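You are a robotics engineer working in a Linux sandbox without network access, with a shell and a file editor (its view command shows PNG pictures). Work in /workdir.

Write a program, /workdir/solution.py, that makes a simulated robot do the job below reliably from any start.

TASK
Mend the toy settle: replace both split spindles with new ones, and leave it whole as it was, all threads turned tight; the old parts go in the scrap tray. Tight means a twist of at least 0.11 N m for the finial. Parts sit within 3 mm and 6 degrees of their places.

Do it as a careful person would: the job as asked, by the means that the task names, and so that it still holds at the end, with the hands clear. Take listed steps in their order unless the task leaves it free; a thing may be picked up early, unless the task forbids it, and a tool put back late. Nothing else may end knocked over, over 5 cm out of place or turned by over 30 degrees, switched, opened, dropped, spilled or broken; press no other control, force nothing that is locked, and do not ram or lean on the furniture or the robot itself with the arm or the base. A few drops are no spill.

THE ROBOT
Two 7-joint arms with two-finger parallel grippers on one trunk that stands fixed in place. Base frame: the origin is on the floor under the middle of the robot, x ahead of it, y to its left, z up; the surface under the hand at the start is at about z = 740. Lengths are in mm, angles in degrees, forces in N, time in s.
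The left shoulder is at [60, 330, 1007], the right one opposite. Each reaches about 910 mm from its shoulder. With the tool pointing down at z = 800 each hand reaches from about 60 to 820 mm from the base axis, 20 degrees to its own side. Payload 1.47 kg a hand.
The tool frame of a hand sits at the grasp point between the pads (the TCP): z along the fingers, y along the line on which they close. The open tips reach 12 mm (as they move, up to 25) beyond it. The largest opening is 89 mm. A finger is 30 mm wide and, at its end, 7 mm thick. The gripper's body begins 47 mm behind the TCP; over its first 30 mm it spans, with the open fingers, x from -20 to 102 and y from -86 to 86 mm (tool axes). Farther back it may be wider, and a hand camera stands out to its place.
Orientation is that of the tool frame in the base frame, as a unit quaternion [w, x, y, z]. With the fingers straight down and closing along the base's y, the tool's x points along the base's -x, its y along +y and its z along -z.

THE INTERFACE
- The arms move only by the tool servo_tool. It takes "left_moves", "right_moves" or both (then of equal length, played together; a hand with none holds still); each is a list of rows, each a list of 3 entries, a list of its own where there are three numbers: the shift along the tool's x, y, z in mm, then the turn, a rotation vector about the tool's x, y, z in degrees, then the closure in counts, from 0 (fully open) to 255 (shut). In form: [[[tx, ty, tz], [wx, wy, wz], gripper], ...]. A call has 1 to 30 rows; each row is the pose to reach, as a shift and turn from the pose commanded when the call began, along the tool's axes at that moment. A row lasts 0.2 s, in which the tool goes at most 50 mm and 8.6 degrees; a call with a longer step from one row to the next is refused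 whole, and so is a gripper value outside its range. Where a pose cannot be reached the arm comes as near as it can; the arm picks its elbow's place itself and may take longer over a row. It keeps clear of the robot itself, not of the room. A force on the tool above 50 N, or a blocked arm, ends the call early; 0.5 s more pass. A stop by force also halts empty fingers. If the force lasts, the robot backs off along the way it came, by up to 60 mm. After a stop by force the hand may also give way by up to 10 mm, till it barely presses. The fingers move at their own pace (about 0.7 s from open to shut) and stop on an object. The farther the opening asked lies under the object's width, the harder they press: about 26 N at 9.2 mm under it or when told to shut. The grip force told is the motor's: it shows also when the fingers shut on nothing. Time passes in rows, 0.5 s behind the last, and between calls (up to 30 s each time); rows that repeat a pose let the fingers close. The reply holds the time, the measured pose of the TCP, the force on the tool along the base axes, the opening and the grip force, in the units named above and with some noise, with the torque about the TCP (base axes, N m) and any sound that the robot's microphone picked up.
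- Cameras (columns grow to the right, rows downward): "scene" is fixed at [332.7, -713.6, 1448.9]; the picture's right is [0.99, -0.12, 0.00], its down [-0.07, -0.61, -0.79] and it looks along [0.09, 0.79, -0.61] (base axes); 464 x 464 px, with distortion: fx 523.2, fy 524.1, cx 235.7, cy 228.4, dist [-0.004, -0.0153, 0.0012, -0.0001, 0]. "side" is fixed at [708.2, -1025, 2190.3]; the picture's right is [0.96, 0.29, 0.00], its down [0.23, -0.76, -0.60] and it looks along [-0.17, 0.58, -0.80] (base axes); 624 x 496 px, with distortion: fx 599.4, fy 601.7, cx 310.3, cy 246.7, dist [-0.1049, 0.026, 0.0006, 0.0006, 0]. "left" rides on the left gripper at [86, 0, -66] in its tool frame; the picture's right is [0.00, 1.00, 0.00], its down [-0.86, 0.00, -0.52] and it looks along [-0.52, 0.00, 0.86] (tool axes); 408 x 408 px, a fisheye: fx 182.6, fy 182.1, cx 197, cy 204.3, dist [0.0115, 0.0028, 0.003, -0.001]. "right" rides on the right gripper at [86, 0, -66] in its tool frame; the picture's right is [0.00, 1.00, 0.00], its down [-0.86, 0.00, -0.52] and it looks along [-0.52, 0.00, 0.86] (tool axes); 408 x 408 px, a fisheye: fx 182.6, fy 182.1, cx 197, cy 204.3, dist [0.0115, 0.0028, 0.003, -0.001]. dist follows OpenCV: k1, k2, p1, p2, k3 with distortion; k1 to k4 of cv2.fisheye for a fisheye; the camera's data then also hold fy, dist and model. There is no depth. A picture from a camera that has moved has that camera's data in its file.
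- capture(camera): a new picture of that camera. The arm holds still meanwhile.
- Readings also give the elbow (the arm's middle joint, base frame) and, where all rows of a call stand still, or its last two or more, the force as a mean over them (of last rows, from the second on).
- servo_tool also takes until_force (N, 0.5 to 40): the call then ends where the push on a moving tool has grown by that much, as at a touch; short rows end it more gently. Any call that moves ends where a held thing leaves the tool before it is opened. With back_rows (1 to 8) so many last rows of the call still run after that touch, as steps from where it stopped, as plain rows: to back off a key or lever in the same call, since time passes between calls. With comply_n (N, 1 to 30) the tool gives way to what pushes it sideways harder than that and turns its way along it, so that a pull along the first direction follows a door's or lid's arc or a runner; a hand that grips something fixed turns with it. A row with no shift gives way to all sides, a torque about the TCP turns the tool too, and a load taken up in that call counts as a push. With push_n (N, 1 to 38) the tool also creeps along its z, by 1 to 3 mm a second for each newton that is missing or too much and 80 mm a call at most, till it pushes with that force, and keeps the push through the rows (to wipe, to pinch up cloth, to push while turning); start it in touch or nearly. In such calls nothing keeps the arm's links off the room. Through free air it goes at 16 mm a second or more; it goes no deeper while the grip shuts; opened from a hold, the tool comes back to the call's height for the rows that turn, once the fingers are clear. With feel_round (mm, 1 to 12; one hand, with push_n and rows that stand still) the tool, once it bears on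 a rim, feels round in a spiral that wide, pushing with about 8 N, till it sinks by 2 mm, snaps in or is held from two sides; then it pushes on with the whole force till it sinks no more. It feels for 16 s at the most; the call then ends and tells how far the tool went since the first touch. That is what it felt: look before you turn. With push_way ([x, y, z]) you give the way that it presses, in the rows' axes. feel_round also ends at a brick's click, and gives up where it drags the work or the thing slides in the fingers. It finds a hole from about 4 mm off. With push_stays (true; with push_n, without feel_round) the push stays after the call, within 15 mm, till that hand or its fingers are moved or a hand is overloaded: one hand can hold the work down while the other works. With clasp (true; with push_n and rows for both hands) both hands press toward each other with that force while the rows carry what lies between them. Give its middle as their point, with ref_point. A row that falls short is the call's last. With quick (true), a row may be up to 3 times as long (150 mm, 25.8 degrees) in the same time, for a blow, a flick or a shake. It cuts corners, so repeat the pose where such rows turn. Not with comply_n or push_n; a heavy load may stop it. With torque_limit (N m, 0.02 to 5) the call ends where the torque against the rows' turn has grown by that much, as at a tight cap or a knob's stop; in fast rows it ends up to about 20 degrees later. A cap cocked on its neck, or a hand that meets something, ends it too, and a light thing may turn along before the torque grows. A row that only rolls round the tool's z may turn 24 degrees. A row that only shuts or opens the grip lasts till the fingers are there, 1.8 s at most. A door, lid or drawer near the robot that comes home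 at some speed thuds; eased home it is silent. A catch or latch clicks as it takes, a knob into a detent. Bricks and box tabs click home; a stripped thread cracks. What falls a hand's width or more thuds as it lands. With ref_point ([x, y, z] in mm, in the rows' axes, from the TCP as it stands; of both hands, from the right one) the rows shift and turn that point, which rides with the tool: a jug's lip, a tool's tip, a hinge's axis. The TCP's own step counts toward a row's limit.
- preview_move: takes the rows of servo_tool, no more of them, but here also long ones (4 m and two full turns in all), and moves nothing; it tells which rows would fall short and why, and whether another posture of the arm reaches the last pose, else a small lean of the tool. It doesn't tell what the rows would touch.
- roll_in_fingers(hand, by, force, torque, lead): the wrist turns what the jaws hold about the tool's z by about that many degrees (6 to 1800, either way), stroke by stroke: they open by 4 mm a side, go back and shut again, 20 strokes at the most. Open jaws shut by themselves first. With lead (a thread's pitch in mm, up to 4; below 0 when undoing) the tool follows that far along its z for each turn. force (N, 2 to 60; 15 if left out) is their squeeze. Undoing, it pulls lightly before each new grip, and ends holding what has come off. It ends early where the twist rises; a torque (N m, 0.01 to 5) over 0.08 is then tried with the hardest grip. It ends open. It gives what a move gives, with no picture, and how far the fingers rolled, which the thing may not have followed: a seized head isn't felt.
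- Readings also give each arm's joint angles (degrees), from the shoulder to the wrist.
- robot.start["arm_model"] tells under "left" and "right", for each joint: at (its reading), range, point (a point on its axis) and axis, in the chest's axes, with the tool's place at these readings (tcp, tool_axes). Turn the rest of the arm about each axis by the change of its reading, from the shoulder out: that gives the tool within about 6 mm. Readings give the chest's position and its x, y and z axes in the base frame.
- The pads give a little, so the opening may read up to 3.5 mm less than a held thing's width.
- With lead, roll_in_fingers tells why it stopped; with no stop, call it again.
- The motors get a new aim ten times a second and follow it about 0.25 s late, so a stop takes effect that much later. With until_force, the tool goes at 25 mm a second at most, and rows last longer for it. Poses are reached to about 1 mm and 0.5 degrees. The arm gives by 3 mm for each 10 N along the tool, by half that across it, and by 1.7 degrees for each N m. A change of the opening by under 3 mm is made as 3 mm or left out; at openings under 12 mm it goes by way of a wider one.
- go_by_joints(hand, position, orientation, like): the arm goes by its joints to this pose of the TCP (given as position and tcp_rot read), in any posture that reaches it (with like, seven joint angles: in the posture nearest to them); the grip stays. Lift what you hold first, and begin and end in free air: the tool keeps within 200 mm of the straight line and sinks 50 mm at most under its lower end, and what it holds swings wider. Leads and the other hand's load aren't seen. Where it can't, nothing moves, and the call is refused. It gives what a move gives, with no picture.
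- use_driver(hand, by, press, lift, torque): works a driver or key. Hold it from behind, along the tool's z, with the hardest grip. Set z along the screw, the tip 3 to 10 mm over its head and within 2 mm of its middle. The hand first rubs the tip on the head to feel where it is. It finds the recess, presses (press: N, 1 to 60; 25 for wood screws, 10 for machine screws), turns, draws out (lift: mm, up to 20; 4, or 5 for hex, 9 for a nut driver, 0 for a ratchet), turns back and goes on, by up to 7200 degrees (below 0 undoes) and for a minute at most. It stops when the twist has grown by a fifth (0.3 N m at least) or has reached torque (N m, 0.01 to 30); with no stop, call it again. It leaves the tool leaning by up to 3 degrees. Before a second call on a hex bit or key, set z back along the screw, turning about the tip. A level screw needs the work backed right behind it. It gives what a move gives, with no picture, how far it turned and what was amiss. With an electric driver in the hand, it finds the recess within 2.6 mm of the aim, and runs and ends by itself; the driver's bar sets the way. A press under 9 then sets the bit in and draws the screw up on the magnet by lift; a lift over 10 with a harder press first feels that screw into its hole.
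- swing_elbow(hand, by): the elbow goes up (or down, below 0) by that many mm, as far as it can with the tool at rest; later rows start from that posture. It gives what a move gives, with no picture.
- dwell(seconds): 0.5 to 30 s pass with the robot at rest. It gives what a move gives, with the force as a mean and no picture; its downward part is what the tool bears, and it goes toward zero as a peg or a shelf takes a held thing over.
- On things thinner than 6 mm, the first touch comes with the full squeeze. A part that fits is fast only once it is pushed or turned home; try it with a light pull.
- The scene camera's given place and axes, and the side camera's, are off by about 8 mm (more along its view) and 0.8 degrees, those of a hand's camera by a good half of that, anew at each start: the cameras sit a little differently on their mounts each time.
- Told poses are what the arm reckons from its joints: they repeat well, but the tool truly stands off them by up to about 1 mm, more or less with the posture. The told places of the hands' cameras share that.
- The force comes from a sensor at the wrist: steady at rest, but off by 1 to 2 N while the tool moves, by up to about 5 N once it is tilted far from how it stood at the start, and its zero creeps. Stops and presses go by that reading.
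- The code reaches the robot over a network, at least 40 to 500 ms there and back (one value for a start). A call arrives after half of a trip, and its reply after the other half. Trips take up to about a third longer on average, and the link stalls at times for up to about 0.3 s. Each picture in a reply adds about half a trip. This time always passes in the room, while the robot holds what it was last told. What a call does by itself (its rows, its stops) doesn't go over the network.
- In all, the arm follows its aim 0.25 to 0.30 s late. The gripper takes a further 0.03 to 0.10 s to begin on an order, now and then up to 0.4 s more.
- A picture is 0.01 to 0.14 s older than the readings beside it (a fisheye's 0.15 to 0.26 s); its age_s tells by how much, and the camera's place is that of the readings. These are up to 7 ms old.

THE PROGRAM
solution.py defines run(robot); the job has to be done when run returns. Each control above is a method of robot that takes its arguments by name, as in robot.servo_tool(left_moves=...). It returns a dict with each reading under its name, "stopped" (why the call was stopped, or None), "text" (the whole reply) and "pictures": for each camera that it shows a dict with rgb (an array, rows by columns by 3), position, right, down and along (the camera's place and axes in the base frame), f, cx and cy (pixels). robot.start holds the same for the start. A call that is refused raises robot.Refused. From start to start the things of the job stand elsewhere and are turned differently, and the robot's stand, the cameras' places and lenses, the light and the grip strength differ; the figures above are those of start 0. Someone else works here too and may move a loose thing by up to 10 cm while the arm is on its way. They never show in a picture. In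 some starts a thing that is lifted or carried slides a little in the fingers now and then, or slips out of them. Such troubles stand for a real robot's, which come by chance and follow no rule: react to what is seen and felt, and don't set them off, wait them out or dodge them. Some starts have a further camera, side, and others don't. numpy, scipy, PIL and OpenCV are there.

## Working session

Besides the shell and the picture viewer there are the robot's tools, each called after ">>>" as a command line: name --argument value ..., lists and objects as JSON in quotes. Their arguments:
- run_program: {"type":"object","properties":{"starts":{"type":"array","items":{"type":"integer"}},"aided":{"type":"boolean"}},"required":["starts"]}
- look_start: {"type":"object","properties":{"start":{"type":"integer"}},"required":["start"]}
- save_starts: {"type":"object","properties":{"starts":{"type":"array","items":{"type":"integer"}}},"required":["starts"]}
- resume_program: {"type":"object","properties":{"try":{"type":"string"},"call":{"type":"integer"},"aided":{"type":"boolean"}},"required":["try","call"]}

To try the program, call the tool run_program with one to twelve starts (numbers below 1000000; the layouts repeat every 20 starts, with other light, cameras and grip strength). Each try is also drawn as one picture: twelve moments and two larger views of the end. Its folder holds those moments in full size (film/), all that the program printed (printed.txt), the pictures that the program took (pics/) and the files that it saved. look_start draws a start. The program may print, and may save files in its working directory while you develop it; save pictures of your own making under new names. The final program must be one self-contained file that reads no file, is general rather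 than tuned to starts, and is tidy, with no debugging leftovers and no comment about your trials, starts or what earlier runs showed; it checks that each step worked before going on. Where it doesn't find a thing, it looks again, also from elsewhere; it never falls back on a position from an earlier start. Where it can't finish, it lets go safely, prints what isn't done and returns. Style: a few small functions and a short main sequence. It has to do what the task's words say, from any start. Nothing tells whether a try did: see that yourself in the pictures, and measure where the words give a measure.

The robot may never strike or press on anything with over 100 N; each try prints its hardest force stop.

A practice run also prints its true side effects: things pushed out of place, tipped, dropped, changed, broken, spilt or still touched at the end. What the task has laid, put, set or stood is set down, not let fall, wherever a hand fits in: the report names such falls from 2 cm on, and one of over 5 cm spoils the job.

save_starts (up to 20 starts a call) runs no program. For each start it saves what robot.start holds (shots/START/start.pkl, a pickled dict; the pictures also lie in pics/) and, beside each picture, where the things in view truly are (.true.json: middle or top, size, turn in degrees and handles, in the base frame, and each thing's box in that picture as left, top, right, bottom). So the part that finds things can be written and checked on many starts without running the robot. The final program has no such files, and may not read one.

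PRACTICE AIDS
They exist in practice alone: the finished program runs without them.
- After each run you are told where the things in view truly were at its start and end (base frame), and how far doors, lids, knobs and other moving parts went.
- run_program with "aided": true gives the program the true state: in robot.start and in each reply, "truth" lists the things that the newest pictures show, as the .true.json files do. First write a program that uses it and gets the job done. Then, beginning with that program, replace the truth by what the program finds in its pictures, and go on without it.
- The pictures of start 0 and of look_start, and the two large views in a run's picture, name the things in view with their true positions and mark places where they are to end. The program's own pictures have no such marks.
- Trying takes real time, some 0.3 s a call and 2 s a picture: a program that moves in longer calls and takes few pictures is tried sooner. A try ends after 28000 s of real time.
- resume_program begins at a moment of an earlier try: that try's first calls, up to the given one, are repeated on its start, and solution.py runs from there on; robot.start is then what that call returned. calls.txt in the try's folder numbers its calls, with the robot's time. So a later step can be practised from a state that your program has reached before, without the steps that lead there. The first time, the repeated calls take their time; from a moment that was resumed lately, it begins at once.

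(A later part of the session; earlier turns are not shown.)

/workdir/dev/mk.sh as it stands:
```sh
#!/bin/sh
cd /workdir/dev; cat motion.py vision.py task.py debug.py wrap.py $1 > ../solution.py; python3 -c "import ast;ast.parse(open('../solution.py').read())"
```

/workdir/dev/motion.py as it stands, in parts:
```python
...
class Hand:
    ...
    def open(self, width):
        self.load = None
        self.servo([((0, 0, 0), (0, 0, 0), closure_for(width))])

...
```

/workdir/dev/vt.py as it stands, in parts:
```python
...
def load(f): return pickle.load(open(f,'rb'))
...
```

```bash
cd /workdir; cat dev/vision.py
```

```text
# ---------------------------------------------------------------- shapes

class Prism:
    """An upright block with rounded corners (front radius, back radius); top may be a function of y."""

    def __init__(self, paint, depth, length, radii, bottom, top, at=(0, 0, 0)):
        self.paint, self.at, self.bottom = paint, vec(*at), bottom
        ring = []
        for quarter, (sx, sy) in enumerate(((1, 1), (-1, 1), (-1, -1), (1, -1))):
            radius = radii[sx > 0]
            for angle in np.radians(quarter * 90 + np.linspace(0, 90, 7)):
                ring.append((sx * (depth / 2 - radius) + radius * np.cos(angle),
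                             sy * (length / 2 - radius) + radius * np.sin(angle)))
        ring = np.array(ring + ring[:1])
        run = np.r_[0, np.cumsum(np.linalg.norm(np.diff(ring, axis=0), axis=1))]
        marks = np.arange(1, run[-1] - 1, 2.0)

        def rim(s):
            x, y = np.interp(s, run, ring[:, 0]), np.interp(s, run, ring[:, 1])
            return np.c_[x, y, top(y) if callable(top) else np.full(len(s), top)]

        self.rim, self.along = rim(marks), unit(rim(marks + 0.3) - rim(marks - 0.3))

    def outline(self, eye):
        """Silhouette points and their outward normals, as seen from an eye above."""
        points, along = self.rim.copy(), self.along.copy()
        facing = np.sum(np.cross(along, UP) * (eye - points), axis=1) > 0
        points[facing, 2], along[facing, 2] = self.bottom, 0
        return points, unit(np.cross(along, eye - points))


class Lathe:
    """A turned part, from its profile of (height, radius)."""

    def __init__(self, paint, profile, at=(0, 0, 0)):
        self.paint, self.at = paint, vec(*at)
        self.profile = np.array(profile, float)
        run = np.r_[0, np.cumsum(np.linalg.norm(np.diff(self.profile, axis=0), axis=1))]
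        marks = np.arange(0, run[-1], 0.02)
        z, r = (gaussian_filter1d(np.interp(marks, run, self.profile[:, i]), 15) for i in (0, 1))
        self.z, self.r, self.slope = z, r, unit(np.c_[np.gradient(z), -np.gradient(r)])

    def outline(self, eye):
        away, towards = np.hypot(eye[0], eye[1]) + 1e-6, np.arctan2(eye[1], eye[0])
        cosine = (self.slope[:, 0] * self.r - self.slope[:, 1] * (eye[2] - self.z)) / (self.slope[:, 0] * away + 1e-9)
        keep = np.flatnonzero(np.abs(cosine) < 1)
        if len(keep) == 0:
            return np.zeros((0, 3)), np.zeros((0, 3))
        side = np.arccos(cosine[keep])
        run = np.r_[0, np.cumsum(np.hypot(np.diff(self.z[keep]), np.diff(side) * self.r[keep][1:]))]
        picks = np.unique(run.astype(int), return_index=True)[1]
        keep, angle = np.tile(keep[picks], 2), np.r_[towards + side[picks], towards - side[picks]]
        radial = np.c_[np.cos(angle), np.sin(angle), 0 * angle]
        points = radial * self.r[keep, None] + UP * self.z[keep, None]
        normals = radial * self.slope[keep, :1] + UP * self.slope[keep, 1:]
        ray = points[:, None] + unit(eye - points)[:, None] * np.linspace(-90, 90, 121)[:, None]
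        body = np.interp(ray[..., 2], self.profile[:, 0], self.profile[:, 1], left=0, right=0)
        clear = np.all(np.hypot(ray[..., 0], ray[..., 1]) > body - 0.3, axis=1)
        return points[clear], normals[clear]


class Hole:
    """The mouth of a hole in a green top."""

    def __init__(self, radius, at):
        angle = np.linspace(0, 2 * np.pi, 24, endpoint=False)
        self.paint, self.at = "bare", vec(*at)
        self.rim = radius * np.c_[np.cos(angle), np.sin(angle), 0 * angle]

    def outline(self, eye):
        return self.rim, unit(np.cross(np.cross(UP, self.rim), eye - self.rim))


def rail_top(y):
    return 26 + 7 * (1 + np.cos(np.pi * np.clip(y / 95, -1, 1)))


TABLE = 740.0
SEAT_TOP, RAIL_FOOT, FINIAL_FOOT, STUD_TOP = 88.0, 168.0, 194.0, 203.0
BACK, POST, HOLES = 36.0, 108.0, (-72.0, -36.0, 0.0, 36.0, 72.0)
TENON, SPINDLE_LENGTH = 15.0, 109.0
SEAT = [Prism("green", 110, 250, (20, 6), 68, SEAT_TOP)]
RAIL = [Prism("green", 24, 250, (0.1, 0.1), 0, rail_top)]
SETTLE = SEAT + [Prism("green", 24, 250, (0.1, 0.1), 0, rail_top, at=(BACK, 0, RAIL_FOOT))]
LOOSE_RAIL = RAIL + [Hole(4.5, (0, y, 26)) for y in (-POST, POST)]
BLOCK = [Prism("wood", 55.2, 109.2, (3, 3), 0.5, 25.6)]
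TRAY = [Prism("red", 159.4, 99.4, (7, 7), 0, 30)]
HALF_SPINDLE = [(0, 0), (0.01, 1.5), (5, 4), (15, 4), (15.01, 7.2), (17, 7.2), (21, 5), (24.5, 7.3), (28, 5.5), (40, 6.9), (48, 7.4)]
SPINDLE = [Lathe("bare", HALF_SPINDLE + [(54.5, 7.45)] + [(SPINDLE_LENGTH - z, r) for z, r in HALF_SPINDLE[::-1]])]
FINIAL = [Lathe("bare", [(0, 0), (0.01, 11.2), (3, 11.2), (6, 7.5), (9, 7.5), (13, 12.5), (24, 12.5), (31.99, 3), (32, 0)])]


# ---------------------------------------------------------------- pictures

class View:
    """One picture of a hand's camera, with its colours told relative to the table's."""

    def __init__(self, hand, picture):
        self.hand, self.picture = hand, picture
        self.tool = hand.pose()[0], told_frame(picture)[1] @ hand.camera[1].T
        rgb = picture["rgb"].astype(np.float32)
        self.rgb = rgb / table_colour(rgb)
        smooth = cv2.GaussianBlur(self.rgb, (0, 0), 0.7) + 0.02
        red, blue = np.log(smooth[..., 0] / smooth[..., 1]), np.log(smooth[..., 2] / smooth[..., 1])
        light = smooth.mean(axis=2)
        self.paints = {name: mask.astype(np.float32) for name, mask in {
            "green": (red < -0.2) & (blue < -0.04) & (blue > 1.3 * red) & (light > 0.12),
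            "red": (red > 0.55) & (blue > -0.3) & (light > 0.1),
            "wood": (red > 0.11) & (red < 0.5) & (blue < -0.2) & (blue > -0.7) & (light > 0.3),
            "brown": (red > 0.22) & (blue < -0.12) & (light > 0.1) & (light < 0.62),
            "cream": (red > -0.17) & (red < 0.16) & (blue > -0.4) & (light > 0.36),
            "dark": light < 0.12}.items()}
        self.paints["bare"] = 1 - self.paints["green"]

    def frame(self):
        return compose(compose(self.tool, self.hand.camera), (self.hand.mount[:3], turn(self.hand.mount[3:])))

    def pixels(self, points):
        p, (eye, axes) = self.picture, self.frame()
        x, y, z = np.moveaxis((points - eye) @ axes, -1, 0)
        radius = np.hypot(x, y) + 1e-9
        angle = np.arctan2(radius, z)
        scale = angle * np.polyval([*p["dist"][3::-1], 1], angle ** 2) / radius
        scale = np.where(angle < np.radians(62), scale, 1e6)
        return (p["cx"] + p["f"] * x * scale).astype(np.float32), (p["cy"] + p["fy"] * y * scale).astype(np.float32)

    def sample(self, image, points):
        """The image's values at a 2-d array of points in the room; NaN outside the picture."""
        return cv2.remap(image, *self.pixels(points), cv2.INTER_LINEAR, borderValue=(np.nan,) * 3)

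    def edges(self, paint, points, normals, reach):
        """For each silhouette point: how many pixels outward the paint's edge lies, and how clear it is."""
        steps = np.arange(-reach - 3, reach + 3.1, 0.5)
        pixel = np.linalg.norm(points - self.frame()[0], axis=1) / self.picture["f"]
        lines = points[:, None] + (normals * pixel[:, None])[:, None] * steps[:, None]
        rgb, painted = self.sample(self.rgb, lines), self.sample(self.paints[paint], lines)
        seen = ~np.isnan(painted).any(axis=1)
        rgb, painted = gaussian_filter1d(np.nan_to_num(rgb), 1.2, axis=1), np.nan_to_num(painted)
        slope = rgb[:, 7:-5] - rgb[:, 5:-7]
        level = slope.mean(axis=2)
        strength = np.sqrt(level ** 2 + 6 * np.sum((slope - level[..., None]) ** 2, axis=2))
        fitting = painted[:, 2:-10] * (1 - np.minimum(painted[:, 10:-2], painted[:, 12:])) * seen[:, None]
        peak = np.zeros_like(strength)
        peak[:, 1:-1] = (strength[:, 1:-1] >= strength[:, :-2]) & (strength[:, 1:-1] > strength[:, 2:])
        score = peak * fitting * np.sqrt(np.minimum(strength / 0.12, 1)) * (1 - 0.3 * np.abs(steps[6:-6]) / reach)
        rows, best = np.arange(len(points)), np.clip(score.argmax(axis=1), 1, score.shape[1] - 2)
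        before, at, after = (strength[rows, best + i] for i in (-1, 0, 1))
        offset = steps[6:-6][best] + 0.25 * np.clip((before - after) / (before - 2 * at + after - 1e-9), -1, 1)
        return offset, score[rows, best] > 0.36, seen


def table_colour(rgb):
    """The commonest bright and nearly grey colour in the upper part of a hand's picture."""
    pixels = cv2.blur(rgb, (3, 3))[:280:3, ::3].reshape(-1, 3) + 1
    tint = np.log(pixels[:, [0, 2]] / pixels[:, 1:2])
    chosen = (pixels[:, 1] > 70) & (pixels.max(axis=1) < 252) & (np.abs(tint - (0.05, -0.13)).max(axis=1) < 0.2)
    if chosen.sum() < 100:
        return vec(200, 190, 165).astype(np.float32)
    for width in (0.1, 0.05):
        chosen &= np.abs(tint - np.median(tint[chosen], axis=0)).max(axis=1) < width
    light = np.percentile(pixels[chosen, 1], 70)
    red, blue = np.exp(np.median(tint[chosen], axis=0))
    return (light * vec(red, 1, blue)).astype(np.float32)


def equations(view, shape, pose, reach):
    """Edge offsets in pixels, and how a move of the body or of the camera would change the silhouette."""
    (place, axes), (eye, camera) = pose, view.frame()
    rows, count = [], 0
    for part in shape:
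        points, normals = part.outline(axes.T @ (eye - place) - part.at)
        if len(points) == 0:
            continue
        points = points + part.at
        room, outward = place + points @ axes.T, normals @ axes.T
        offset, found, seen = view.edges(part.paint, room, outward, reach)
        gain = view.picture["f"] / np.linalg.norm(room - eye, axis=1, keepdims=True)
        ray, across = (room - eye) @ camera, outward @ camera
        rows.append(np.c_[offset, gain * normals, gain * np.radians(np.cross(points, normals)),
                          -gain * across, gain * np.radians(np.cross(across, ray))][found])
        count += seen.sum()
    return (np.vstack(rows) if rows else np.zeros((0, 13))), count


def fit(shape, pose, views, slack, reaches=(7, 5, 3, 2, 2), calibrate=False):
    """Lays a shape's silhouette on the pictures' edges.

    slack is the expected error of the pose: shifts and turns along the body's axes, 0 for what is known.
    Returns the pose and the share of the silhouette that the pictures bear out.
    """
    moved = np.zeros(6)
    hand = views[0].hand
    spread = np.r_[slack, vec(4, 4, 7, 0.5, 0.5, 0.5) * calibrate] + 1e-6
    for reach in reaches:
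        found = [equations(view, shape, pose, reach) for view in views]
        rows = np.vstack([f[0] for f in found])
        if len(rows) < 8:
            return pose, 0.0
        offset, slopes, left = rows[:, 0], rows[:, 1:] * spread, rows[:, 0]
        prior = np.r_[moved, hand.mount * calibrate] / spread
        for scale in reach * vec(1, 0.6, 0.4, 0.25, 0.2):
            weighted = slopes.T / (1 + (left / scale) ** 2) ** 2
            change = np.linalg.solve(weighted @ slopes + np.eye(12), weighted @ offset - prior)
            left = offset - slopes @ change
        change *= spread
        moved += change[:6]
        hand.mount = hand.mount + change[6:]
        pose = pose[0] + pose[1] @ change[:3], pose[1] @ turn(change[3:6])
    borne = np.abs(left) < 0.8
    directions = unit(rows[borne, 1:4])[:, :2]
    if np.linalg.eigvalsh(directions.T @ directions)[0] < 3:
        return pose, 0.0
    return pose, borne.sum() / sum(f[1] for f in found)


def candidates(view, paint, height, size, around, span, yaws, count=4):
    """Poses on the table where a rectangle of this paint, size and height shows in the picture."""
    cell = 3.0
    grid = np.arange(-span - max(size) / 2 - 15, span + max(size) / 2 + 15, cell)
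    x, y = np.meshgrid(around[0] + grid, around[1] + grid, indexing="ij")
    plan = np.nan_to_num(view.sample(view.paints[paint], np.dstack([x, y, 0 * x + TABLE + height])))
    half = int((np.hypot(*size) / 2 + 15) / cell)
    u, v = np.mgrid[-half:half + 1, -half:half + 1] * cell
    scores = []
    for yaw in yaws:
        local = np.dstack([u, v, 0 * u]) @ turn([0, 0, yaw])
        beyond = np.max(np.abs(local[..., :2]) - np.divide(size, 2), axis=2)
        inside, ring = beyond < -1, (beyond > 3) & (beyond < 15)
        scores.append(cv2.filter2D(plan, -1, inside / inside.sum() - 0.7 * ring / ring.sum(),
                                   borderType=cv2.BORDER_CONSTANT))
    best, which = np.max(scores, axis=0), np.argmax(scores, axis=0)
    poses = []
    for _ in range(count):
        i = np.unravel_index(best.argmax(), best.shape)
        if best[i] < 0.3:
            break
        poses.append((vec(x[i], y[i], TABLE), turn([0, 0, yaws[which[i]]])))
        best[np.hypot(x - x[i], y - y[i]) < 25] = 0
    return poses
```

```bash
cd /workdir; cat dev/task.py
```

```text
# ---------------------------------------------------------------- finding things

FLAT = (30, 30, 0, 0, 0, 10)
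WIDE = (14, 10, 7, 5, 3, 2, 2)


class Thing:
    """Something that stands on the table, followed from picture to picture."""

    def __init__(self, name, shape, height, size, least, place, yaw=0.0, span=300):
        self.name, self.shape, self.height, self.size, self.least = name, shape, height, size, least
        self.pose, self.span = (vec(place[0], place[1], TABLE), turn([0, 0, yaw])), span

    def at(self, x, y, z):
        return self.pose[0] + self.pose[1] @ (x, y, z)

    def yaw(self):
        return heading(self.pose[1])

    def seen_in(self, view):
        yaws = self.yaw() + np.arange(-80, 81, 10)
        guesses = candidates(view, self.shape[0].paint, self.height, self.size, self.pose[0], self.span, yaws)
        slack = FLAT if view.hand.mount.any() else (30, 30, 10, 0, 0, 10)
        pose, share = max((fit(self.shape, guess, [view], slack) for guess in [self.pose] + guesses), key=lambda r: r[1])
        if share >= self.least:
            self.pose, self.span = (vec(*pose[0][:2], TABLE), pose[1]), 160
        return share >= self.least

    def confirm(self, view):
        """Makes sure from close by that the thing is still where it was seen."""
        pose, share = fit(self.shape, self.pose, [view], FLAT)
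        if share < 0.6 * self.least or np.linalg.norm(pose[0] - self.pose[0]) > 5:
            raise Trouble(f"the {self.name} has moved")
        return pose


def find(hand, thing):
    """Looks for a thing from where the hand is, then from other places."""
    place = hand.aim[0]
    for shift in (None, (0, 0, 50), (-60, 70, 100), (-60, -70, 100), (50, 0, 100)):
        if shift:
            hand.travel((*(place + shift)[:2], max(place[2], CARRY) + shift[2]))
        view = hand.look()
        if thing.seen_in(view):
            return view
    raise Trouble(f"the {thing.name} is not to be found")


def hover(hand, thing, spot, yaw, pitch=0.0):
    """Brings the hand over a spot of a thing, turned by yaw against it, and follows the thing if it has been moved."""
    for _ in range(4):
        place = thing.at(*spot)
        hand.travel(place, attitude(thing.yaw() + yaw, pitch))
        view = find(hand, thing)
        if np.linalg.norm(thing.at(*spot) - place) < 12:
            if np.linalg.norm(hand.aim[0] - place) > 12:
                hand.travel(thing.at(*spot))
            return view
    raise Trouble(f"the {thing.name} does not stay in one place")


def calibrate(hand, settle):
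    """Finds how the hand's camera sits on its mount, from four views all round the settle."""
    hand.mount, views = np.zeros(6), []
    place = settle.at(BACK - 20, 20 * hand.sign, 280)
    for quarter in range(4):
        (hand.go if quarter else hand.travel)(place, attitude(hand.bearing(place) + hand.sign * (45 + 90 * quarter)))
        views.append(hand.look())
    for _ in range(2):
        settle.pose, _ = fit(SETTLE, settle.pose, views, FLAT, WIDE, calibrate=True)
    singles = [fit(SETTLE, settle.pose, [view], FLAT) for view in views]
    if not all(share > 0.35 and np.linalg.norm(pose[0] - settle.pose[0]) < 1.2 for pose, share in singles):
        hand.mount = np.zeros(6)
        find(hand, settle)
        raise Trouble(f"the {hand.side} camera's pictures of the settle do not agree")


def spindles(view, settle):
    """What stands in each hole of the back: "split" (brown), "sound" (cream) or None (the green seat shows)."""
    points = np.array([[settle.at(BACK - 3, y + aside, z) for z in range(104, 112) for aside in (-2, 0, 2)] for y in HOLES])
    colour = view.sample(view.rgb, points)
    tints = np.log(np.median(colour[..., 0] / (colour[..., 1] + 1e-3), axis=1))
    return {y: "split" if red > 0.13 else "sound" if red > -0.2 else None for y, red in zip(HOLES, tints)}


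# ---------------------------------------------------------------- handling

STROKE, PITCH, THREAD, TIGHT, HOLD = 282.0, 1.0, 1900.0, 0.15, 29.0


def grip(hand, name, width, pose):
    """Shuts on a part that stands at this pose."""
    if abs(hand.shut() - width) > 3:
        hand.open(hand.read("gripper_width") + 14)
        raise Trouble(f"the fingers did not close on the {name}")
    hand.load, hand.held = width, compose(inverse(hand.pose()), pose)


def set_down(hand, place, opening):
    """Lowers what the hand holds till it bears on something, with the TCP near this place, and lets go."""
    hand.travel(place + 25 * UP)
    if not hand.touch(-40 * UP):
        raise Trouble("nothing was felt to set the part on")
    hand.open(opening)


def screw(hand, angle, **options):
    """Shuts on a finial and turns it, following its thread; positive is clockwise."""
    angles = np.linspace(0, angle, int(np.ceil(abs(angle) / 23.5)) + 1)
    stopped = hand.servo([((0, 0, PITCH * a / 360), (0, 0, a), SHUT) for a in angles], **options)
    if abs(hand.read("gripper_width") - 25) > 3:
        raise Trouble("the finial is not in the fingers")
    return stopped


def swing(hand, angle):
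    """Opens and rolls to a new hold; returns the upward force that the free hand reads."""
    angles = np.linspace(0, angle, int(np.ceil(abs(angle) / 23.5)) + 1)
    hand.load = None
    hand.servo([(NO, (0, 0, a), closure_for(38)) for a in angles])
    return hand.read("ft_force")[2]


def on_thread(hand, free):
    """Pulls lightly at the finial in the fingers."""
    hand.shift(3.5 * UP)
    held = hand.rest() < free - 1.4
    if held:
        hand.shift(-3.5 * UP)
    return held


def feel_in(hand, place, aside, depth):
    """Touches down beside a hole or stud to learn its level, then at it and in rings round it till the part sinks."""
    hand.ease(place + aside + 15 * UP)
    if not hand.touch(-25 * UP, step=1):
        raise Trouble("nothing was felt under the part")
    top = hand.height()
    rings = [(0, 0)] + [(1.8, a) for a in range(0, 360, 60)] + [(3.4, a) for a in range(0, 360, 30)]
    for radius, angle in rings:
        hand.go((*hand.aim[0][:2], top + 3))
        hand.go(vec(*place[:2], top + 3) + turn([0, 0, angle]) @ (radius, 0, 0))
        hand.touch(-(7 + 1.5 * depth) * UP, step=1)
        if hand.height() > top - depth:
            hand.press(7)
        if hand.height() < top - depth:
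            return
    raise Trouble("the part does not go into its place")


def tighten(hand, free):
    """Turns the finial in the fingers on in small steps till the wrist feels enough twist."""
    twists = [0.0]
    for _ in range(15):
        hand.servo([(NO, (0, 0, 4))] * 2)
        twists.append(hand.read("ft_torque")[2] - free)
        if min(twists[-2:]) >= TIGHT:
            return
    if np.mean(twists[-4:]) < TIGHT - 0.025:
        raise Trouble("the finial does not get tight")


# ---------------------------------------------------------------- the job

RAIL_WAY = (-145, -100, 22), (-140, -50, 50), (0, 0, 215), (BACK, 0, 215)


class Job:
    def __init__(self, robot):
        self.robot = robot
        self.hands = self.left, self.right = Hand(robot, "left"), Hand(robot, "right")
        self.settle = Thing("settle", SETTLE, SEAT_TOP, (110, 250), 0.25, (450, 0), span=350)
        self.tray = self.block = self.rail = None
        self.parked = {y: (-33, 92 * np.sign(y)) for y in (-POST, POST)}

    def attempt(self, step, *arguments):
        """Does a step; where it goes wrong, draws back and begins it again."""
        for tries_left in (3, 2, 1, 0):
            try:
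                return step(*arguments)
            except (Trouble, self.robot.Refused) as why:
                if not tries_left or isinstance(why, Lost):
                    raise
                print(f"{why}; trying again")
                self.draw_back()

    def draw_back(self):
        for hand in self.hands:
            if hand.closure == SHUT and not hand.load:
                hand.open(hand.read("gripper_width") + 14)
        for hand in self.hands:
            if hand.aim[0][2] < CARRY - 5:
                hand.go((*hand.aim[0][:2], CARRY), step=20)

    def stand_by(self, hand):
        place = self.settle.pose[0] + ((56, 260, 320) if hand is self.left else (0, -400, 320))
        hand.travel(place, attitude(30 if hand is self.left else -180))

    def yaw_from(self, hand, x, y, turned):
        """The yaw against the settle at which the wrist, over this spot, stands so far into its range."""
        return hand.bearing(self.settle.at(x, y, 0)) + turned - self.settle.yaw()

    def survey(self):
        find(self.left, self.settle)
        self.stand_by(self.left)
        self.attempt(calibrate, self.right, self.settle)
        self.stand_by(self.right)
        self.tray = Thing("scrap tray", TRAY, 30, (160, 100), 0.62, self.right.aim[0] + (120, 100, 0))
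        find(self.right, self.tray)
        self.attempt(calibrate, self.left, self.settle)

    def inspect(self):
        return spindles(hover(self.left, self.settle, (-15, 10, 280), self.yaw_from(self.left, -15, 10, 30)), self.settle)

    def split_spindles(self):
        split = [y for y, kind in self.inspect().items() if kind == "split"]
        if len(split) != 2:
            raise Trouble(f"{len(split)} split spindles were seen instead of two")
        return split

    def take_both_finials(self, lead):
        """A finial in each hand, so that either hand keeps the settle from turning along with the other.

        Returns the twist that each wrist reads while it is free.
        """
        settle, free = self.settle, []
        for hand in self.hands:
            hand.open(40)
            hover(hand, settle, (BACK, POST * hand.sign, 265), lead - 90 * hand.sign)
            hand.ease(settle.at(BACK, POST * hand.sign, FINIAL_FOOT + HOLD))
            settle.confirm(hand.look())
            free.append(hand.read("ft_torque")[2])
        for hand in self.hands:
            screw(hand, 0)
        return free

    def loosen_finials(self):
        self.take_both_finials(-20)
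        for hand in self.hands:
            hand.servo([(NO, (0, 0, -angle)) for angle in range(5, 41, 5)])
        self.draw_back()
        self.stand_by(self.right)

    def tighten_finials(self):
        for hand, free in zip(self.hands, self.take_both_finials(25)):
            tighten(hand, free)
        self.draw_back()

    def take_off_finial(self, y):
        hand, settle = self.left, self.settle
        if not hand.load:
            hand.open(40)
            hover(hand, settle, (BACK, y, 265), self.yaw_from(hand, BACK, y, 39))
            hand.ease(settle.at(BACK, y, FINIAL_FOOT + HOLD))
            settle.confirm(hand.look())
            free = hand.rest()
            for count in range(12):
                screw(hand, -STROKE)
                if count >= 6 and not on_thread(hand, free):
                    break
                free = swing(hand, STROKE)
            else:
                raise Trouble("the finial does not come off")
            hand.load = 25
            hand.ease(hand.aim[0] + 25 * UP)
        spot = self.parked[y]
        hover(hand, settle, (*spot, 260), max(0, self.yaw_from(hand, *spot, 20)))
        set_down(hand, settle.at(*spot, SEAT_TOP + HOLD), 45)
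        hand.shift(40 * UP)
        self.parked_finial(y)

    def parked_finial(self, y):
        """Where the finial stands on the seat, seen from just above it."""
        guess = self.settle.at(*self.parked[y], SEAT_TOP), np.eye(3)
        pose, share = fit(FINIAL, guess, [self.left.look()], (8, 8, 0, 0, 0, 0), WIDE)
        if share < 0.5:
            raise Trouble("the finial does not stand where it was put")
        return pose

    def take_off_rail(self):
        hand, settle = self.left, self.settle
        if not hand.load:
            hand.open(45)
            hover(hand, settle, (BACK, 0, 270), 90)
            hand.ease(settle.at(BACK, 0, RAIL_FOOT + 34), attitude(settle.yaw() + 90))
            settle.pose = settle.confirm(hand.look())
            grip(hand, "rail", 24, (settle.at(BACK, 0, RAIL_FOOT), settle.pose[1]))
            settle.shape = SEAT
            hand.ease(hand.aim[0] + 45 * UP)
        for spot in RAIL_WAY[-2::-1]:
            hand.go(*hand.holding(settle.at(*spot), settle.pose[1]))
        self.rail = Thing("rail", LOOSE_RAIL, 33, (24, 250), 0.6, settle.at(*RAIL_WAY[0]), settle.yaw(), span=160)
        set_down(hand, hand.holding(*self.rail.pose)[0], 45)
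        hand.shift(110 * UP)
        find(hand, self.rail)
        hand.go((*hand.aim[0][:2], CARRY))

    def scrap_spindle(self, y, lane):
        hand, settle, tray = self.right, self.settle, self.tray
        if not hand.load:
            hand.open(26)
            hover(hand, settle, (-30, y, 260), 180, -20)
            axes = attitude(settle.yaw() + 180, -62)
            hand.travel(settle.at(BACK, y, 147) - 60 * axes[:, 2], axes)
            settle.confirm(hand.look())
            hand.ease(settle.at(BACK, y, 132) - 12 * axes[:, 2])
            grip(hand, "split spindle", 14.7, (settle.at(BACK, y, SEAT_TOP - TENON), settle.pose[1]))
            hand.ease(hand.aim[0] + 22 * UP)
            hand.go(settle.at(-12, y, 205), attitude(settle.yaw() + 180, -45))
            hand.go(settle.at(-20, -190, 170), attitude(settle.yaw() + 180, -10))
        hover(hand, tray, (-30, 0, 190), 180, 10)
        hand.go(tray.at(0, lane, 130))
        tray.pose = tray.confirm(hand.look())
        set_down(hand, tray.at(0, lane, 36), 26)
        hand.go(tray.at(-30, lane, 270))
        hand.look()

    def take_new_spindle(self, along):
        hand, settle = self.left, self.settle
        hand.open(36)
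        if self.block is None:
            self.block = Thing("spindle block", BLOCK, 26, (56, 110), 0.42, settle.at(60, 240, 0), settle.yaw())
            hand.travel(self.block.at(0, 0, 300), attitude(settle.yaw() + 270))
            settle.seen_in(find(hand, self.block))
        block = self.block
        hover(hand, block, (0, along, 270), 270)
        hover(hand, block, (0, along, 165), 270)
        hand.ease(block.at(0, along, 100))
        block.confirm(hand.look())
        grip(hand, "new spindle", 14.7, (block.at(0, along, 11), block.pose[1]))
        hand.ease(hand.aim[0] + 22 * UP)
        hand.go((*hand.aim[0][:2], TABLE + 225))

    def fit_spindle(self, y, along):
        hand, settle = self.left, self.settle
        if not hand.load:
            self.take_new_spindle(along)
        hover(hand, settle, (90, 165, 225), 285)
        hand.go(settle.at(90, y, 205))
        hand.ease(settle.at(BACK, y, 197))
        settle.pose = settle.confirm(hand.look())
        feel_in(hand, settle.at(BACK, y, 177), settle.pose[1] @ (-8, 0, 0), 10)
        hand.press(7)
        hand.open(28)
        hand.go((*hand.aim[0][:2], 1005), step=20)
        if self.inspect()[y] != "sound":
            raise Trouble("the new spindle does not stand in its hole")

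    def take_rail(self):
        hand, settle, rail = self.left, self.settle, self.rail
        hand.open(45)
        settle.seen_in(hover(hand, rail, (0, 0, 265), 90))
        hand.go(rail.at(0, 0, 120), attitude(rail.yaw() + 90))
        rail.pose = rail.confirm(hand.look())
        hand.ease(rail.at(0, 0, 34))
        rail.pose = rail.confirm(hand.look())
        grip(hand, "rail", 24, rail.pose)
        hand.shift(22 * UP)

    def see_held_rail(self, view):
        pose, _ = fit(LOOSE_RAIL, compose(view.tool, self.left.held), [view], (2, 5, 6, 5, 1, 1), WIDE)
        self.left.held = compose(inverse(view.tool), pose)

    def put_on_rail(self):
        hand, settle = self.left, self.settle
        if hand.load:
            self.see_held_rail(hover(hand, settle, (-130, 0, 250), 90))
        else:
            self.take_rail()
            hand.go(*hand.holding(settle.at(*RAIL_WAY[1]), settle.pose[1]))
            self.see_held_rail(hand.look())
        for spot in RAIL_WAY[2:]:
            hand.go(*hand.holding(settle.at(*spot), settle.pose[1]))
        view = hand.look()
        settle.pose = settle.confirm(view)
        self.see_held_rail(view)
        hand.ease(*hand.holding(settle.at(BACK, 0, STUD_TOP + 6), settle.pose[1]))
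        seated = hand.holding(settle.at(BACK, 0, RAIL_FOOT), settle.pose[1])[0][2]
        for _ in range(4):
            hand.touch((seated - 5 - hand.aim[0][2]) * UP, force=4)
            hand.press(6)
            if hand.height() < seated + 3:
                break
            circle = [((1.2 * np.cos(a) * min(1, a), 1.2 * np.sin(a) * min(1, a), 0), NO) for a in np.linspace(0, 4 * np.pi, 16)]
            hand.servo(circle + [(NO, NO)], push_n=5)
        else:
            raise Trouble("the rail does not go down")
        hand.open(45)
        hand.go((*hand.aim[0][:2], 1010))
        settle.shape = SETTLE

    def put_on_finial(self, y):
        hand, settle, spot = self.left, self.settle, self.parked[y]
        if not hand.load:
            hand.open(45)
            hover(hand, settle, (*spot, 265), max(0, self.yaw_from(hand, *spot, 20)))
            hand.go(settle.at(*spot, 160))
            pose = self.parked_finial(y)
            hand.ease(pose[0] + HOLD * UP)
            grip(hand, "finial", 25, pose)
            hand.shift(20 * UP)
        hover(hand, settle, (BACK, y, 262), self.yaw_from(hand, BACK, y, 39 + STROKE))
        free = hand.rest()
        feel_in(hand, settle.at(BACK, y, STUD_TOP + HOLD), 4.5 * hand.aim[1][:, 1], 2.2)
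        turned = 0.0
        for count in range(12):
            before = hand.yaw()
            stopped = screw(hand, STROKE, torque_limit=0.08)
            stroke = before - hand.yaw()
            turned += stroke
            if stopped and turned > THREAD:
                hand.open(40)
                return hand.go((*hand.aim[0][:2], 1010))
            if count == 0 and not on_thread(hand, free):
                raise Trouble("the finial does not take the thread")
            swing(hand, -stroke)
        raise Trouble("the finial does not run down its thread")


def run(robot):
    job = Job(robot)
    try:
        job.survey()
        split = job.attempt(job.split_spindles)
        job.attempt(job.loosen_finials)
        for y in (-POST, POST):
            job.attempt(job.take_off_finial, y)
        job.attempt(job.take_off_rail)
        job.stand_by(job.left)
        for y, lane in zip(split, (-16, 16)):
            job.attempt(job.scrap_spindle, y, lane)
        job.stand_by(job.right)
        for y, along in zip(split, (25, -25)):
            job.attempt(job.fit_spindle, y, along)
        job.attempt(job.put_on_rail)
        for y in (-POST, POST):
            job.attempt(job.put_on_finial, y)
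        job.attempt(job.tighten_finials)
        print("done")
    except (Trouble, robot.Refused) as why:
        print("not finished:", why)
        job.left.load = job.right.load = None
        robot.dwell(seconds=3)
        job.left.look(), job.right.look()
        robot.capture(camera="scene")
```

```bash
cd /workdir; cat dev/debug.py dev/wrap.py dev/state.py dev/x1.py dev/held.py dev/vt.py
```

```text
import time as _time, pickle as _pickle
class Guard:
    """development wrapper: watchdog, log, saved pictures"""
    def __init__(s,robot,calls=500,secs=1200):
        s._r=robot; s._n=0; s._t0=_time.time(); s._calls=calls; s._secs=secs; s.Refused=robot.Refused; s.k=0; s.tag=''; s.extra=None; s.cur='left'
        s.start=dict(robot.start)
        if 'left_position' not in s.start: s.start.update(robot.dwell(seconds=0.5))
        if 'arm_model' not in s.start: s.start['arm_model']={'left':{'point':[[60,330,0]]},'right':{'point':[[60,-330,0]]}}
        s.last=s.start; s.log=open('log.txt','w')
    def __getattr__(s,name):
        f=getattr(s._r,name)
        def call(**k):
            s._n+=1
            if s._n>s._calls or _time.time()-s._t0>s._secs: raise SystemExit('watchdog')
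            rep=f(**k)
            if name=='capture':
                _pickle.dump({'pic':rep['pictures'][k['camera']],'cam':k['camera'],'truth':rep.get('truth'),'extra':getattr(s,'extra',None),'read':{a:b for a,b in s.last.items() if a!='pictures'}},open(f'snap_{s.k:03d}_{s.tag}.pkl','wb'))
                s.log.write(f'{s._n} capture {k["camera"]} snap_{s.k:03d}_{s.tag}\n'); s.k+=1; s.truth=rep.get('truth')
            elif 'left_position' in rep:
                s.last=rep
                for h in ('left','right'):
                    if h+'_moves' in k or k.get('hand')==h or name=='dwell' and h==s.cur:
                        s.cur=h
                        extra=' | '.join(l for l in rep['text'].split('\n') if not any(l.startswith(x) for x in('left_','right_','chest','t:','left joints allow','right joints allow')))
                        opts={a:b for a,b in k.items() if not a.endswith('_moves') and a!='hand'}
                        s.log.write(f"{s._n} {name[:5]} {opts or ''} t={rep['t']} rt={_time.time()-s._t0:.0f} {h[0]} {rep[h+'_position']} q{rep[h+'_tcp_rot']} F{rep[h+'_ft_force']} T{rep[h+'_ft_torque']} w{rep[h+'_gripper_width']}/{rep[h+'_finger_force']} el{rep[h+'_elbow']} J{rep[h+'_joint angles']} {extra}\n")
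            if rep.get('truth'):
                s.truth=rep['truth']
                line='; '.join('%s %s %s %s'%(t['name'][:6],[int(c) for c in t['centre']],int(t['yaw']),t['tilt']) for t in rep['truth'] if 'centre' in t and t['name'] in ALL+('spindle block','scrap tray'))
                items=set(line.split('; ')); new=items-getattr(s,'_seen',set()); s._seen=items
                if new: s.log.write('      T '+'; '.join(sorted(new))+'\n')
            s.log.flush()
            return rep
        return call
def snap(robot,cam,tag):
    _time.sleep(0.3); robot.tag=tag; return robot.capture(camera=cam)
def tr(rep,name): return [t for t in rep['truth'] if t['name']==name]
def ptruth(rep,*names):
    print('   ','; '.join('%s %s %s %s'%(t['name'][:8],t['centre'],t['yaw'],t['tilt']) for t in rep['truth'] if t['name'] in names))
ALL=('finial','toy settle seat','crest rail','split spindle','cream spindle')
def settle_true(rep):
    P=np.array([t['centre'][:2] for t in rep['truth'] if 'spindle' in t['name'] and abs(t['centre'][2]-867)<2])
    s=tr(rep,'toy settle seat')[0]; yaw=s['yaw']+90
    B=turn([0,0,yaw]); c=np.array(s['centre'][:2]+[0])+B@[36,0,0]
    k=np.round((P-c[:2])@B[:2,1]/36)*36
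    c[:2]=np.mean(np.vstack([P-k[:,None]*B[:2,1],c[:2]]),0)
    return c,yaw,B
def show(h,tag=''):
    print(tag,'t',h.reply['t'],h.read('position'),'F',h.read('ft_force'),'T',h.read('ft_torque'),'w',h.read('gripper_width'),h.read('finger_force'),'el',h.read('elbow'),'J',h.read('joint angles'),(h.reply['stopped'] or '')[:60])
def hands(robot):
    L,R=Hand(robot,'left'),Hand(robot,'right')
    for h in (L,R): h.closure=255 if h.read('finger_force')>5 else closure_for(h.read('gripper_width'))
    return L,R

import sys as _sys, traceback as _tb
_run, _fit = run, fit
_G = [None]
def _caller(skip=2):
    names=[f.name for f in _tb.extract_stack()[:-skip] if not f.name.startswith(('<','_')) and f.name not in('run','look','call','fit')]
    return '.'.join(names[-3:])
def fit(shape,pose,views,slack,*a,**k):
    p,s=_fit(shape,pose,views,slack,*a,**k)
    name=[n for n in ('SETTLE','SEAT','RAIL','BLOCK','TRAY','SPINDLE','FINIAL') if globals()[n] is shape]
    if s>0.2 or 'seen_in' not in _caller():
        _G[0].log.write('      fit %s %s %s %s %.2f%s\n'%(_caller().split('.')[-1],name[0] if name else '?',np.round(p[0],1).tolist(),np.round(turn_of(p[1]),1).tolist(),s,' mount %s'%np.round(views[0].hand.mount,2).tolist() if k.get('calibrate') else ''))
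    return p,s
_look=Hand.look
def _look2(self):
    _G[0].tag=_caller(1); _G[0].extra={'mount':self.mount,'camera':self.camera}
    return _look(self)
Hand.look=_look2
_init=Trouble.__init__
def _tinit(self,*a):
    _init(self,*a); _G[0].log.write('!!! TROUBLE %s in %s\n'%(a,_caller(1))); print('   (trouble t=%s call %d: %s in %s)'%(_G[0].last['t'],_G[0]._n,a[0],_caller(1)))
Trouble.__init__=_tinit
def run(robot):
    _G[0]=Guard(robot,CALLS,SECS)
    _run(_G[0])
    print('t',_G[0].last['t'],'calls',_G[0]._n,'real',int(_time.time()-_G[0]._t0))
CALLS,SECS=1500,3600
import sys,glob,pickle,numpy as np
S={}
for f in sorted(glob.glob(f'/workdir/runs/{sys.argv[1]}/snap_*.pkl')):
    d=pickle.load(open(f,'rb')); e=d['extra']; S[d['cam']]=(e['mount'].tolist(),e['camera'][0].tolist(),e['camera'][1].tolist())
print('STATE=',S)
print('''
def _hand_init(self,robot,side):
    self.robot,self.side=robot,side; self.sign=1 if side=="left" else -1
    self.shoulder=vec(60,330*self.sign,1007); self.reply=robot.start; self.aim=self.pose()
    self.closure=255 if self.read('finger_force')>5 else closure_for(self.read('gripper_width'))
    m,p,a=STATE[side]; self.mount=np.array(m); self.camera=np.array(p),np.array(a)
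Hand.__init__=_hand_init
''')
CALLS,SECS=400,900
def _run(r):
    L=Hand(r,'left'); settle=Thing("settle", SETTLE, SEAT_TOP, (110, 250), 0.25, (462,41.5), span=100)
    def rep(tag): print(tag,'t',L.reply['t'],L.pose()[0],L.read('ft_force'),L.reply['text'].split('head pan')[1][20:220].replace('\n',' ') ,end=''); print([(t['centre'],t['tilt']) for t in L.reply['truth'] if t['name'] in('finial','toy settle seat')])
    for mode,(dx,dy) in [('push',(1.2,0)),('push',(0,-1.6)),('feel',(-2.5,0)),('feel',(2.5,0)),('feel',(0,2.5)),('circ',(-2,0)),('circ',(2,0)),('circ',(0,-2))]:
        L.go((*L.aim[0][:2],1002)); find(L,settle)
        L.ease(settle.at(BACK+dx,108+dy,238))
        L.touch([0,0,-10],step=1); print(mode,dx,dy); rep('  touch')
        if mode=='push': L.servo([(NO,NO)]*5,push_n=8)
        if mode=='feel': L.servo([(NO,NO)]*3,push_n=6,feel_round=3)
        if mode=='circ':
            L.servo([((a/6*np.cos(a),a/6*np.sin(a),0),NO) for a in np.linspace(0,4*np.pi,24)]+[(NO,NO)]*2,push_n=4)
        rep('  after')
        L.ease(L.aim[0]+6*UP); rep('  lifted')
import sys,re,glob,numpy as np
# offsets of held things from the TCP, from the logs
for f in sorted(glob.glob(f'/workdir/runs/{sys.argv[1]}/log.txt')):
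    print(f[14:]); last=None; cur=None; prev={}
    for l in open(f):
        m=re.match(r'(\d+) (\w+) .*? t=([\d.]+) rt=\d+ ([lr]) \[(.*?)\].* w([\d.]+)/([\d.]+) .*J\[.*?\] ?(.*)',l)
        if m:
            cur=(int(m[1]),m[3],m[4],np.array(eval(m[5])),float(m[6]),float(m[7]))
            x=re.sub(r'head pan, tilt: \[.*?\]( \| )?','',m[8])
            if x and 'changed by as much' not in x and 'torque grew' not in x and m[2]!='swing': print('   NOTE',m[1],x[:230])
            if cur[5]<5: prev.pop(cur[2],None)
        elif l.startswith('      T') and cur and cur[5]>5:
            c=[(np.linalg.norm(np.array(eval(p))-cur[3]),n,np.array(eval(p))-cur[3],int(t)) for n,p,t in re.findall(r'(\w+) +\[(.*?)\] -?\d+ (\d+)',l) if n in {14:('split','cream'),15:('split','cream'),24:('crest','finial'),25:('finial',)}.get(round(cur[4]),())]
            c=[x for x in c if np.hypot(*x[2][:2])<(14 if x[1]!='split' else 25) and x[0]<60]
            if c:
                d,n,o,t=min(c,key=lambda x:x[0]); p=prev.get(cur[2])
                if p and p[0]==n and (abs(p[1]-d)>2.2 or n!='split' and abs(t-p[2])>2): print('   SLIDE',cur[0],cur[1],n,'dist',round(p[1],1),'->',round(d,1),'tilt',p[2],'->',t,np.round(o,1))
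                prev[cur[2]]=(n,d,t)
        elif l.startswith('!!!'): print('  ',l.strip()[:200])
import pickle,glob,json,time
from PIL import Image, ImageDraw
exec(open('motion.py').read()+open('vision.py').read())
np.set_printoptions(precision=2,suppress=True,linewidth=200)
def load(f): return pickle.load(open(f,'rb'))
class FH:
    def __init__(s,side,start=1):
        s.side=side; s.mount=np.zeros(6); s.reply=load(f'../shots/{start}/start.pkl'); s.camera=compose(inverse(s.pose()),told_frame(s.reply['pictures'][side]))
    read=Hand.read; pose=Hand.pose
def view(f,hands):
    d=load(f); h=hands[d.get('cam','left')]; h.reply=d['read']; v=View(h,d['pic']); v.truth=d['truth']; v.name=f; return v
def overlay(v,items,S=3,crop=None,reach=2):
    im=Image.fromarray(v.picture['rgb']).resize((408*S,408*S),Image.BICUBIC); d=ImageDraw.Draw(im)
    eye=v.frame()[0]
    for shape,(p,A) in items:
        for part in shape:
            pts,n=part.outline(A.T@(eye-p)-part.at)
            if not len(pts): continue
            room=p+(pts+part.at)@A.T; off,found,seen=v.edges(part.paint,room,n@A.T,reach)
            u,w=v.pixels(room)
            for a,b,o,f in zip(u,w,off,found):
                if abs(a)<1000 and abs(b)<1000:
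                    c=(255,0,255) if not f else (0,0,255) if abs(o)<0.35 else (255,0,0) if o>0 else (0,255,255)
                    x,y=(a+.5)*S-.5,(b+.5)*S-.5; d.rectangle([x-.6,y-.6,x+.6,y+.6],fill=c)
    if crop: im=im.crop([c*S for c in crop])
    ImageDraw.Draw(im).text((3,3),getattr(v,'name','')[-34:],fill=(255,255,0))
    return im
def sheet(ims,cols,out='../v/a.png'):
    w=max(i.size[0] for i in ims);h=max(i.size[1] for i in ims); W=Image.new('RGB',(cols*w,((len(ims)+cols-1)//cols)*h))
    for i,im in enumerate(ims): W.paste(im,((i%cols)*w,(i//cols)*h))
    W.save(out)
def pp(pose): return np.r_[pose[0],turn_of(pose[1])]
FLAT=(30,30,0,0,0,10)
def true_settle(T):
    s=[t for t in T if t['name']=='toy settle seat']
    if not s: return None
    P=np.array([t['centre'][:2] for t in T if ('spindle' in t['name'] and 'block' not in t['name'] and abs(t['centre'][2]-867)<1.5 and t['tilt']==0)])
    s=s[0]; yaw=s['yaw']+90; B=turn([0,0,yaw]); c=np.array(s['centre'][:2]+[740.])
    if len(P):
        k=np.round((P-c[:2])@B[:2,1]/36)*36
        c[:2]=np.mean(np.vstack([P-k[:,None]*B[:2,1]-36*B[:2,0],c[:2]]),0)
    return c,B
def calib(files,H,shape=None,verbose=True):
    V=[view(f,H) for f in files]; pose=true_settle(V[0].truth)
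    for i in range(2): pose,sh=fit(shape or SETTLE,pose,V,FLAT,calibrate=True)
    if verbose: print(pp(pose),round(sh,2),V[0].hand.mount)
    return V,pose
def G(p): return sorted(glob.glob('../runs/'+p))
def zoom(v,items,centre,half=30,S=8,**k):
    u,w=v.pixels(np.array([centre],float)); u,w=int(u[0]),int(w[0])
    return overlay(v,items,S=S,crop=(u-half,w-half,u+half,w+half),**k)
def things(v,name): return [t for t in v.truth if t['name']==name]
I3=np.eye(3)
def cal8():
    H={'left':FH('left'),'right':FH('right')}
    for fs in (G('008*/snap_00[1-4]_cal*'),G('008*/snap_00[6-9]_cal*')): calib(fs,H,verbose=False)
    return H
class XH:
    read=Hand.read; pose=Hand.pose
def xview(f):
    d=load(f); h=XH(); h.side=d['cam']; h.reply=d['read']; h.mount=d['extra']['mount']; h.camera=d['extra']['camera']
    v=View(h,d['pic']); v.truth=d['truth']; v.name=f; return v
def tpose(t,dz): return vec(*t['centre'])-[0,0,dz],turn([0,0,t['yaw']+90])
```

```bash
cd /workdir; sh dev/mk.sh && python3 - <<'E'
import pickle
s=pickle.load(open('shots/0/start.pkl','rb'))
print(s['arm_model']); print(s['chest position'])
s=pickle.load(open('shots/5/start.pkl','rb'))
print(s['arm_model']['left']); print(s['chest position'],s['chest axes'])
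E
```

```text
{'left': {'at': [54.93, -28.84, -18.53, 111.43, -8.98, 96.09, -142.36], 'range': [[-175.0, 175.0], [-116.0, 118.0], [-175.0, 175.0], [-3.0, 181.0], [-175.0, 175.0], [-95.0, 178.0], [-175.0, 175.0]], 'point': [[60.0, 330.0, 0.0], [60.0, 330.0, 0.0], [-21.2, 445.7, 256.7], [17.5, 419.6, 280.7], [288.1, 226.0, 393.0], [288.1, 226.0, 393.0], [348.4, 179.8, 295.9]], 'axis': [[0.0, 0.0, -1.0], [0.8185, 0.5745, 0.0], [0.2771, -0.3948, -0.876], [0.6161, 0.7726, -0.1533], [-0.7876, 0.6071, -0.1056], [0.6104, 0.7921, 0.0019], [-0.0007, -0.0018, 1.0]], 'slides': [False, False, False, False, False, False, False], 'tcp': [348.5, 180.1, 146.1], 'tool_axes': [[-1.0, -0.0004, -0.0007], [-0.0004, 1.0, 0.0018], [0.0007, 0.0018, -1.0]]}, 'right': {'at': [60.8, -21.75, -21.38, 103.99, -7.85, 96.32, -140.01], 'range': [[-175.0, 175.0], [-116.0, 118.0], [-175.0, 175.0], [-3.0, 181.0], [-175.0, 175.0], [-95.0, 178.0], [-175.0, 175.0]], 'point': [[60.0, -330.0, 0.0], [60.0, -330.0, 0.0], [7.0, -424.8, 272.1], [45.9, -394.5, 290.3], [307.1, -189.3, 404.3], [307.1, -189.3, 404.3], [365.4, -140.6, 307.3]], 'axis': [[0.0, 0.0, 1.0], [-0.8729, 0.4878, 0.0], [-0.1808, -0.3235, 0.9288], [-0.6478, 0.7498, 0.1351], [0.7618, 0.6383, 0.1102], [-0.6422, 0.7666, -0.0006], [0.0005, -0.0004, -1.0]], 'slides': [False, False, False, False, False, False, False], 'tcp': [365.5, -140.6, 157.5], 'tool_axes': [[-1.0, 0.0006, -0.0005], [0.0006, 1.0, -0.0004], [0.0005, -0.0004, -1.0]]}}
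[-0.1, -0.0, 1007.0]
{'at': [61.07, -22.47, -21.73, 108.87, -8.11, 92.21, -139.45], 'range': [[-175.0, 175.0], [-116.0, 118.0], [-175.0, 175.0], [-3.0, 181.0], [-175.0, 175.0], [-95.0, 178.0], [-175.0, 175.0]], 'point': [[60.0, 330.0, 0.0], [60.0, 330.0, 0.0], [5.8, 428.0, 270.7], [44.6, 398.0, 289.4], [309.7, 185.7, 378.8], [309.7, 185.7, 378.8], [367.3, 136.3, 281.6]], 'axis': [[0.0, 0.0, -1.0], [0.8752, 0.4837, 0.0], [0.1849, -0.3346, -0.9241], [0.6475, 0.7488, -0.1416], [-0.7594, 0.6496, -0.0371], [0.6501, 0.7599, -0.0006], [0.0015, -0.0004, 1.0]], 'slides': [False, False, False, False, False, False, False], 'tcp': [367.1, 136.4, 131.8], 'tool_axes': [[-1.0, 0.0, 0.0015], [0.0, 1.0, 0.0004], [-0.0015, 0.0004, -1.0]]}
[-0.1, 0.1, 1007.0] [[1.0, -0.0002, 0.0], [0.0002, 1.0, 0.0], [0.0, 0.0, 1.0]]
```

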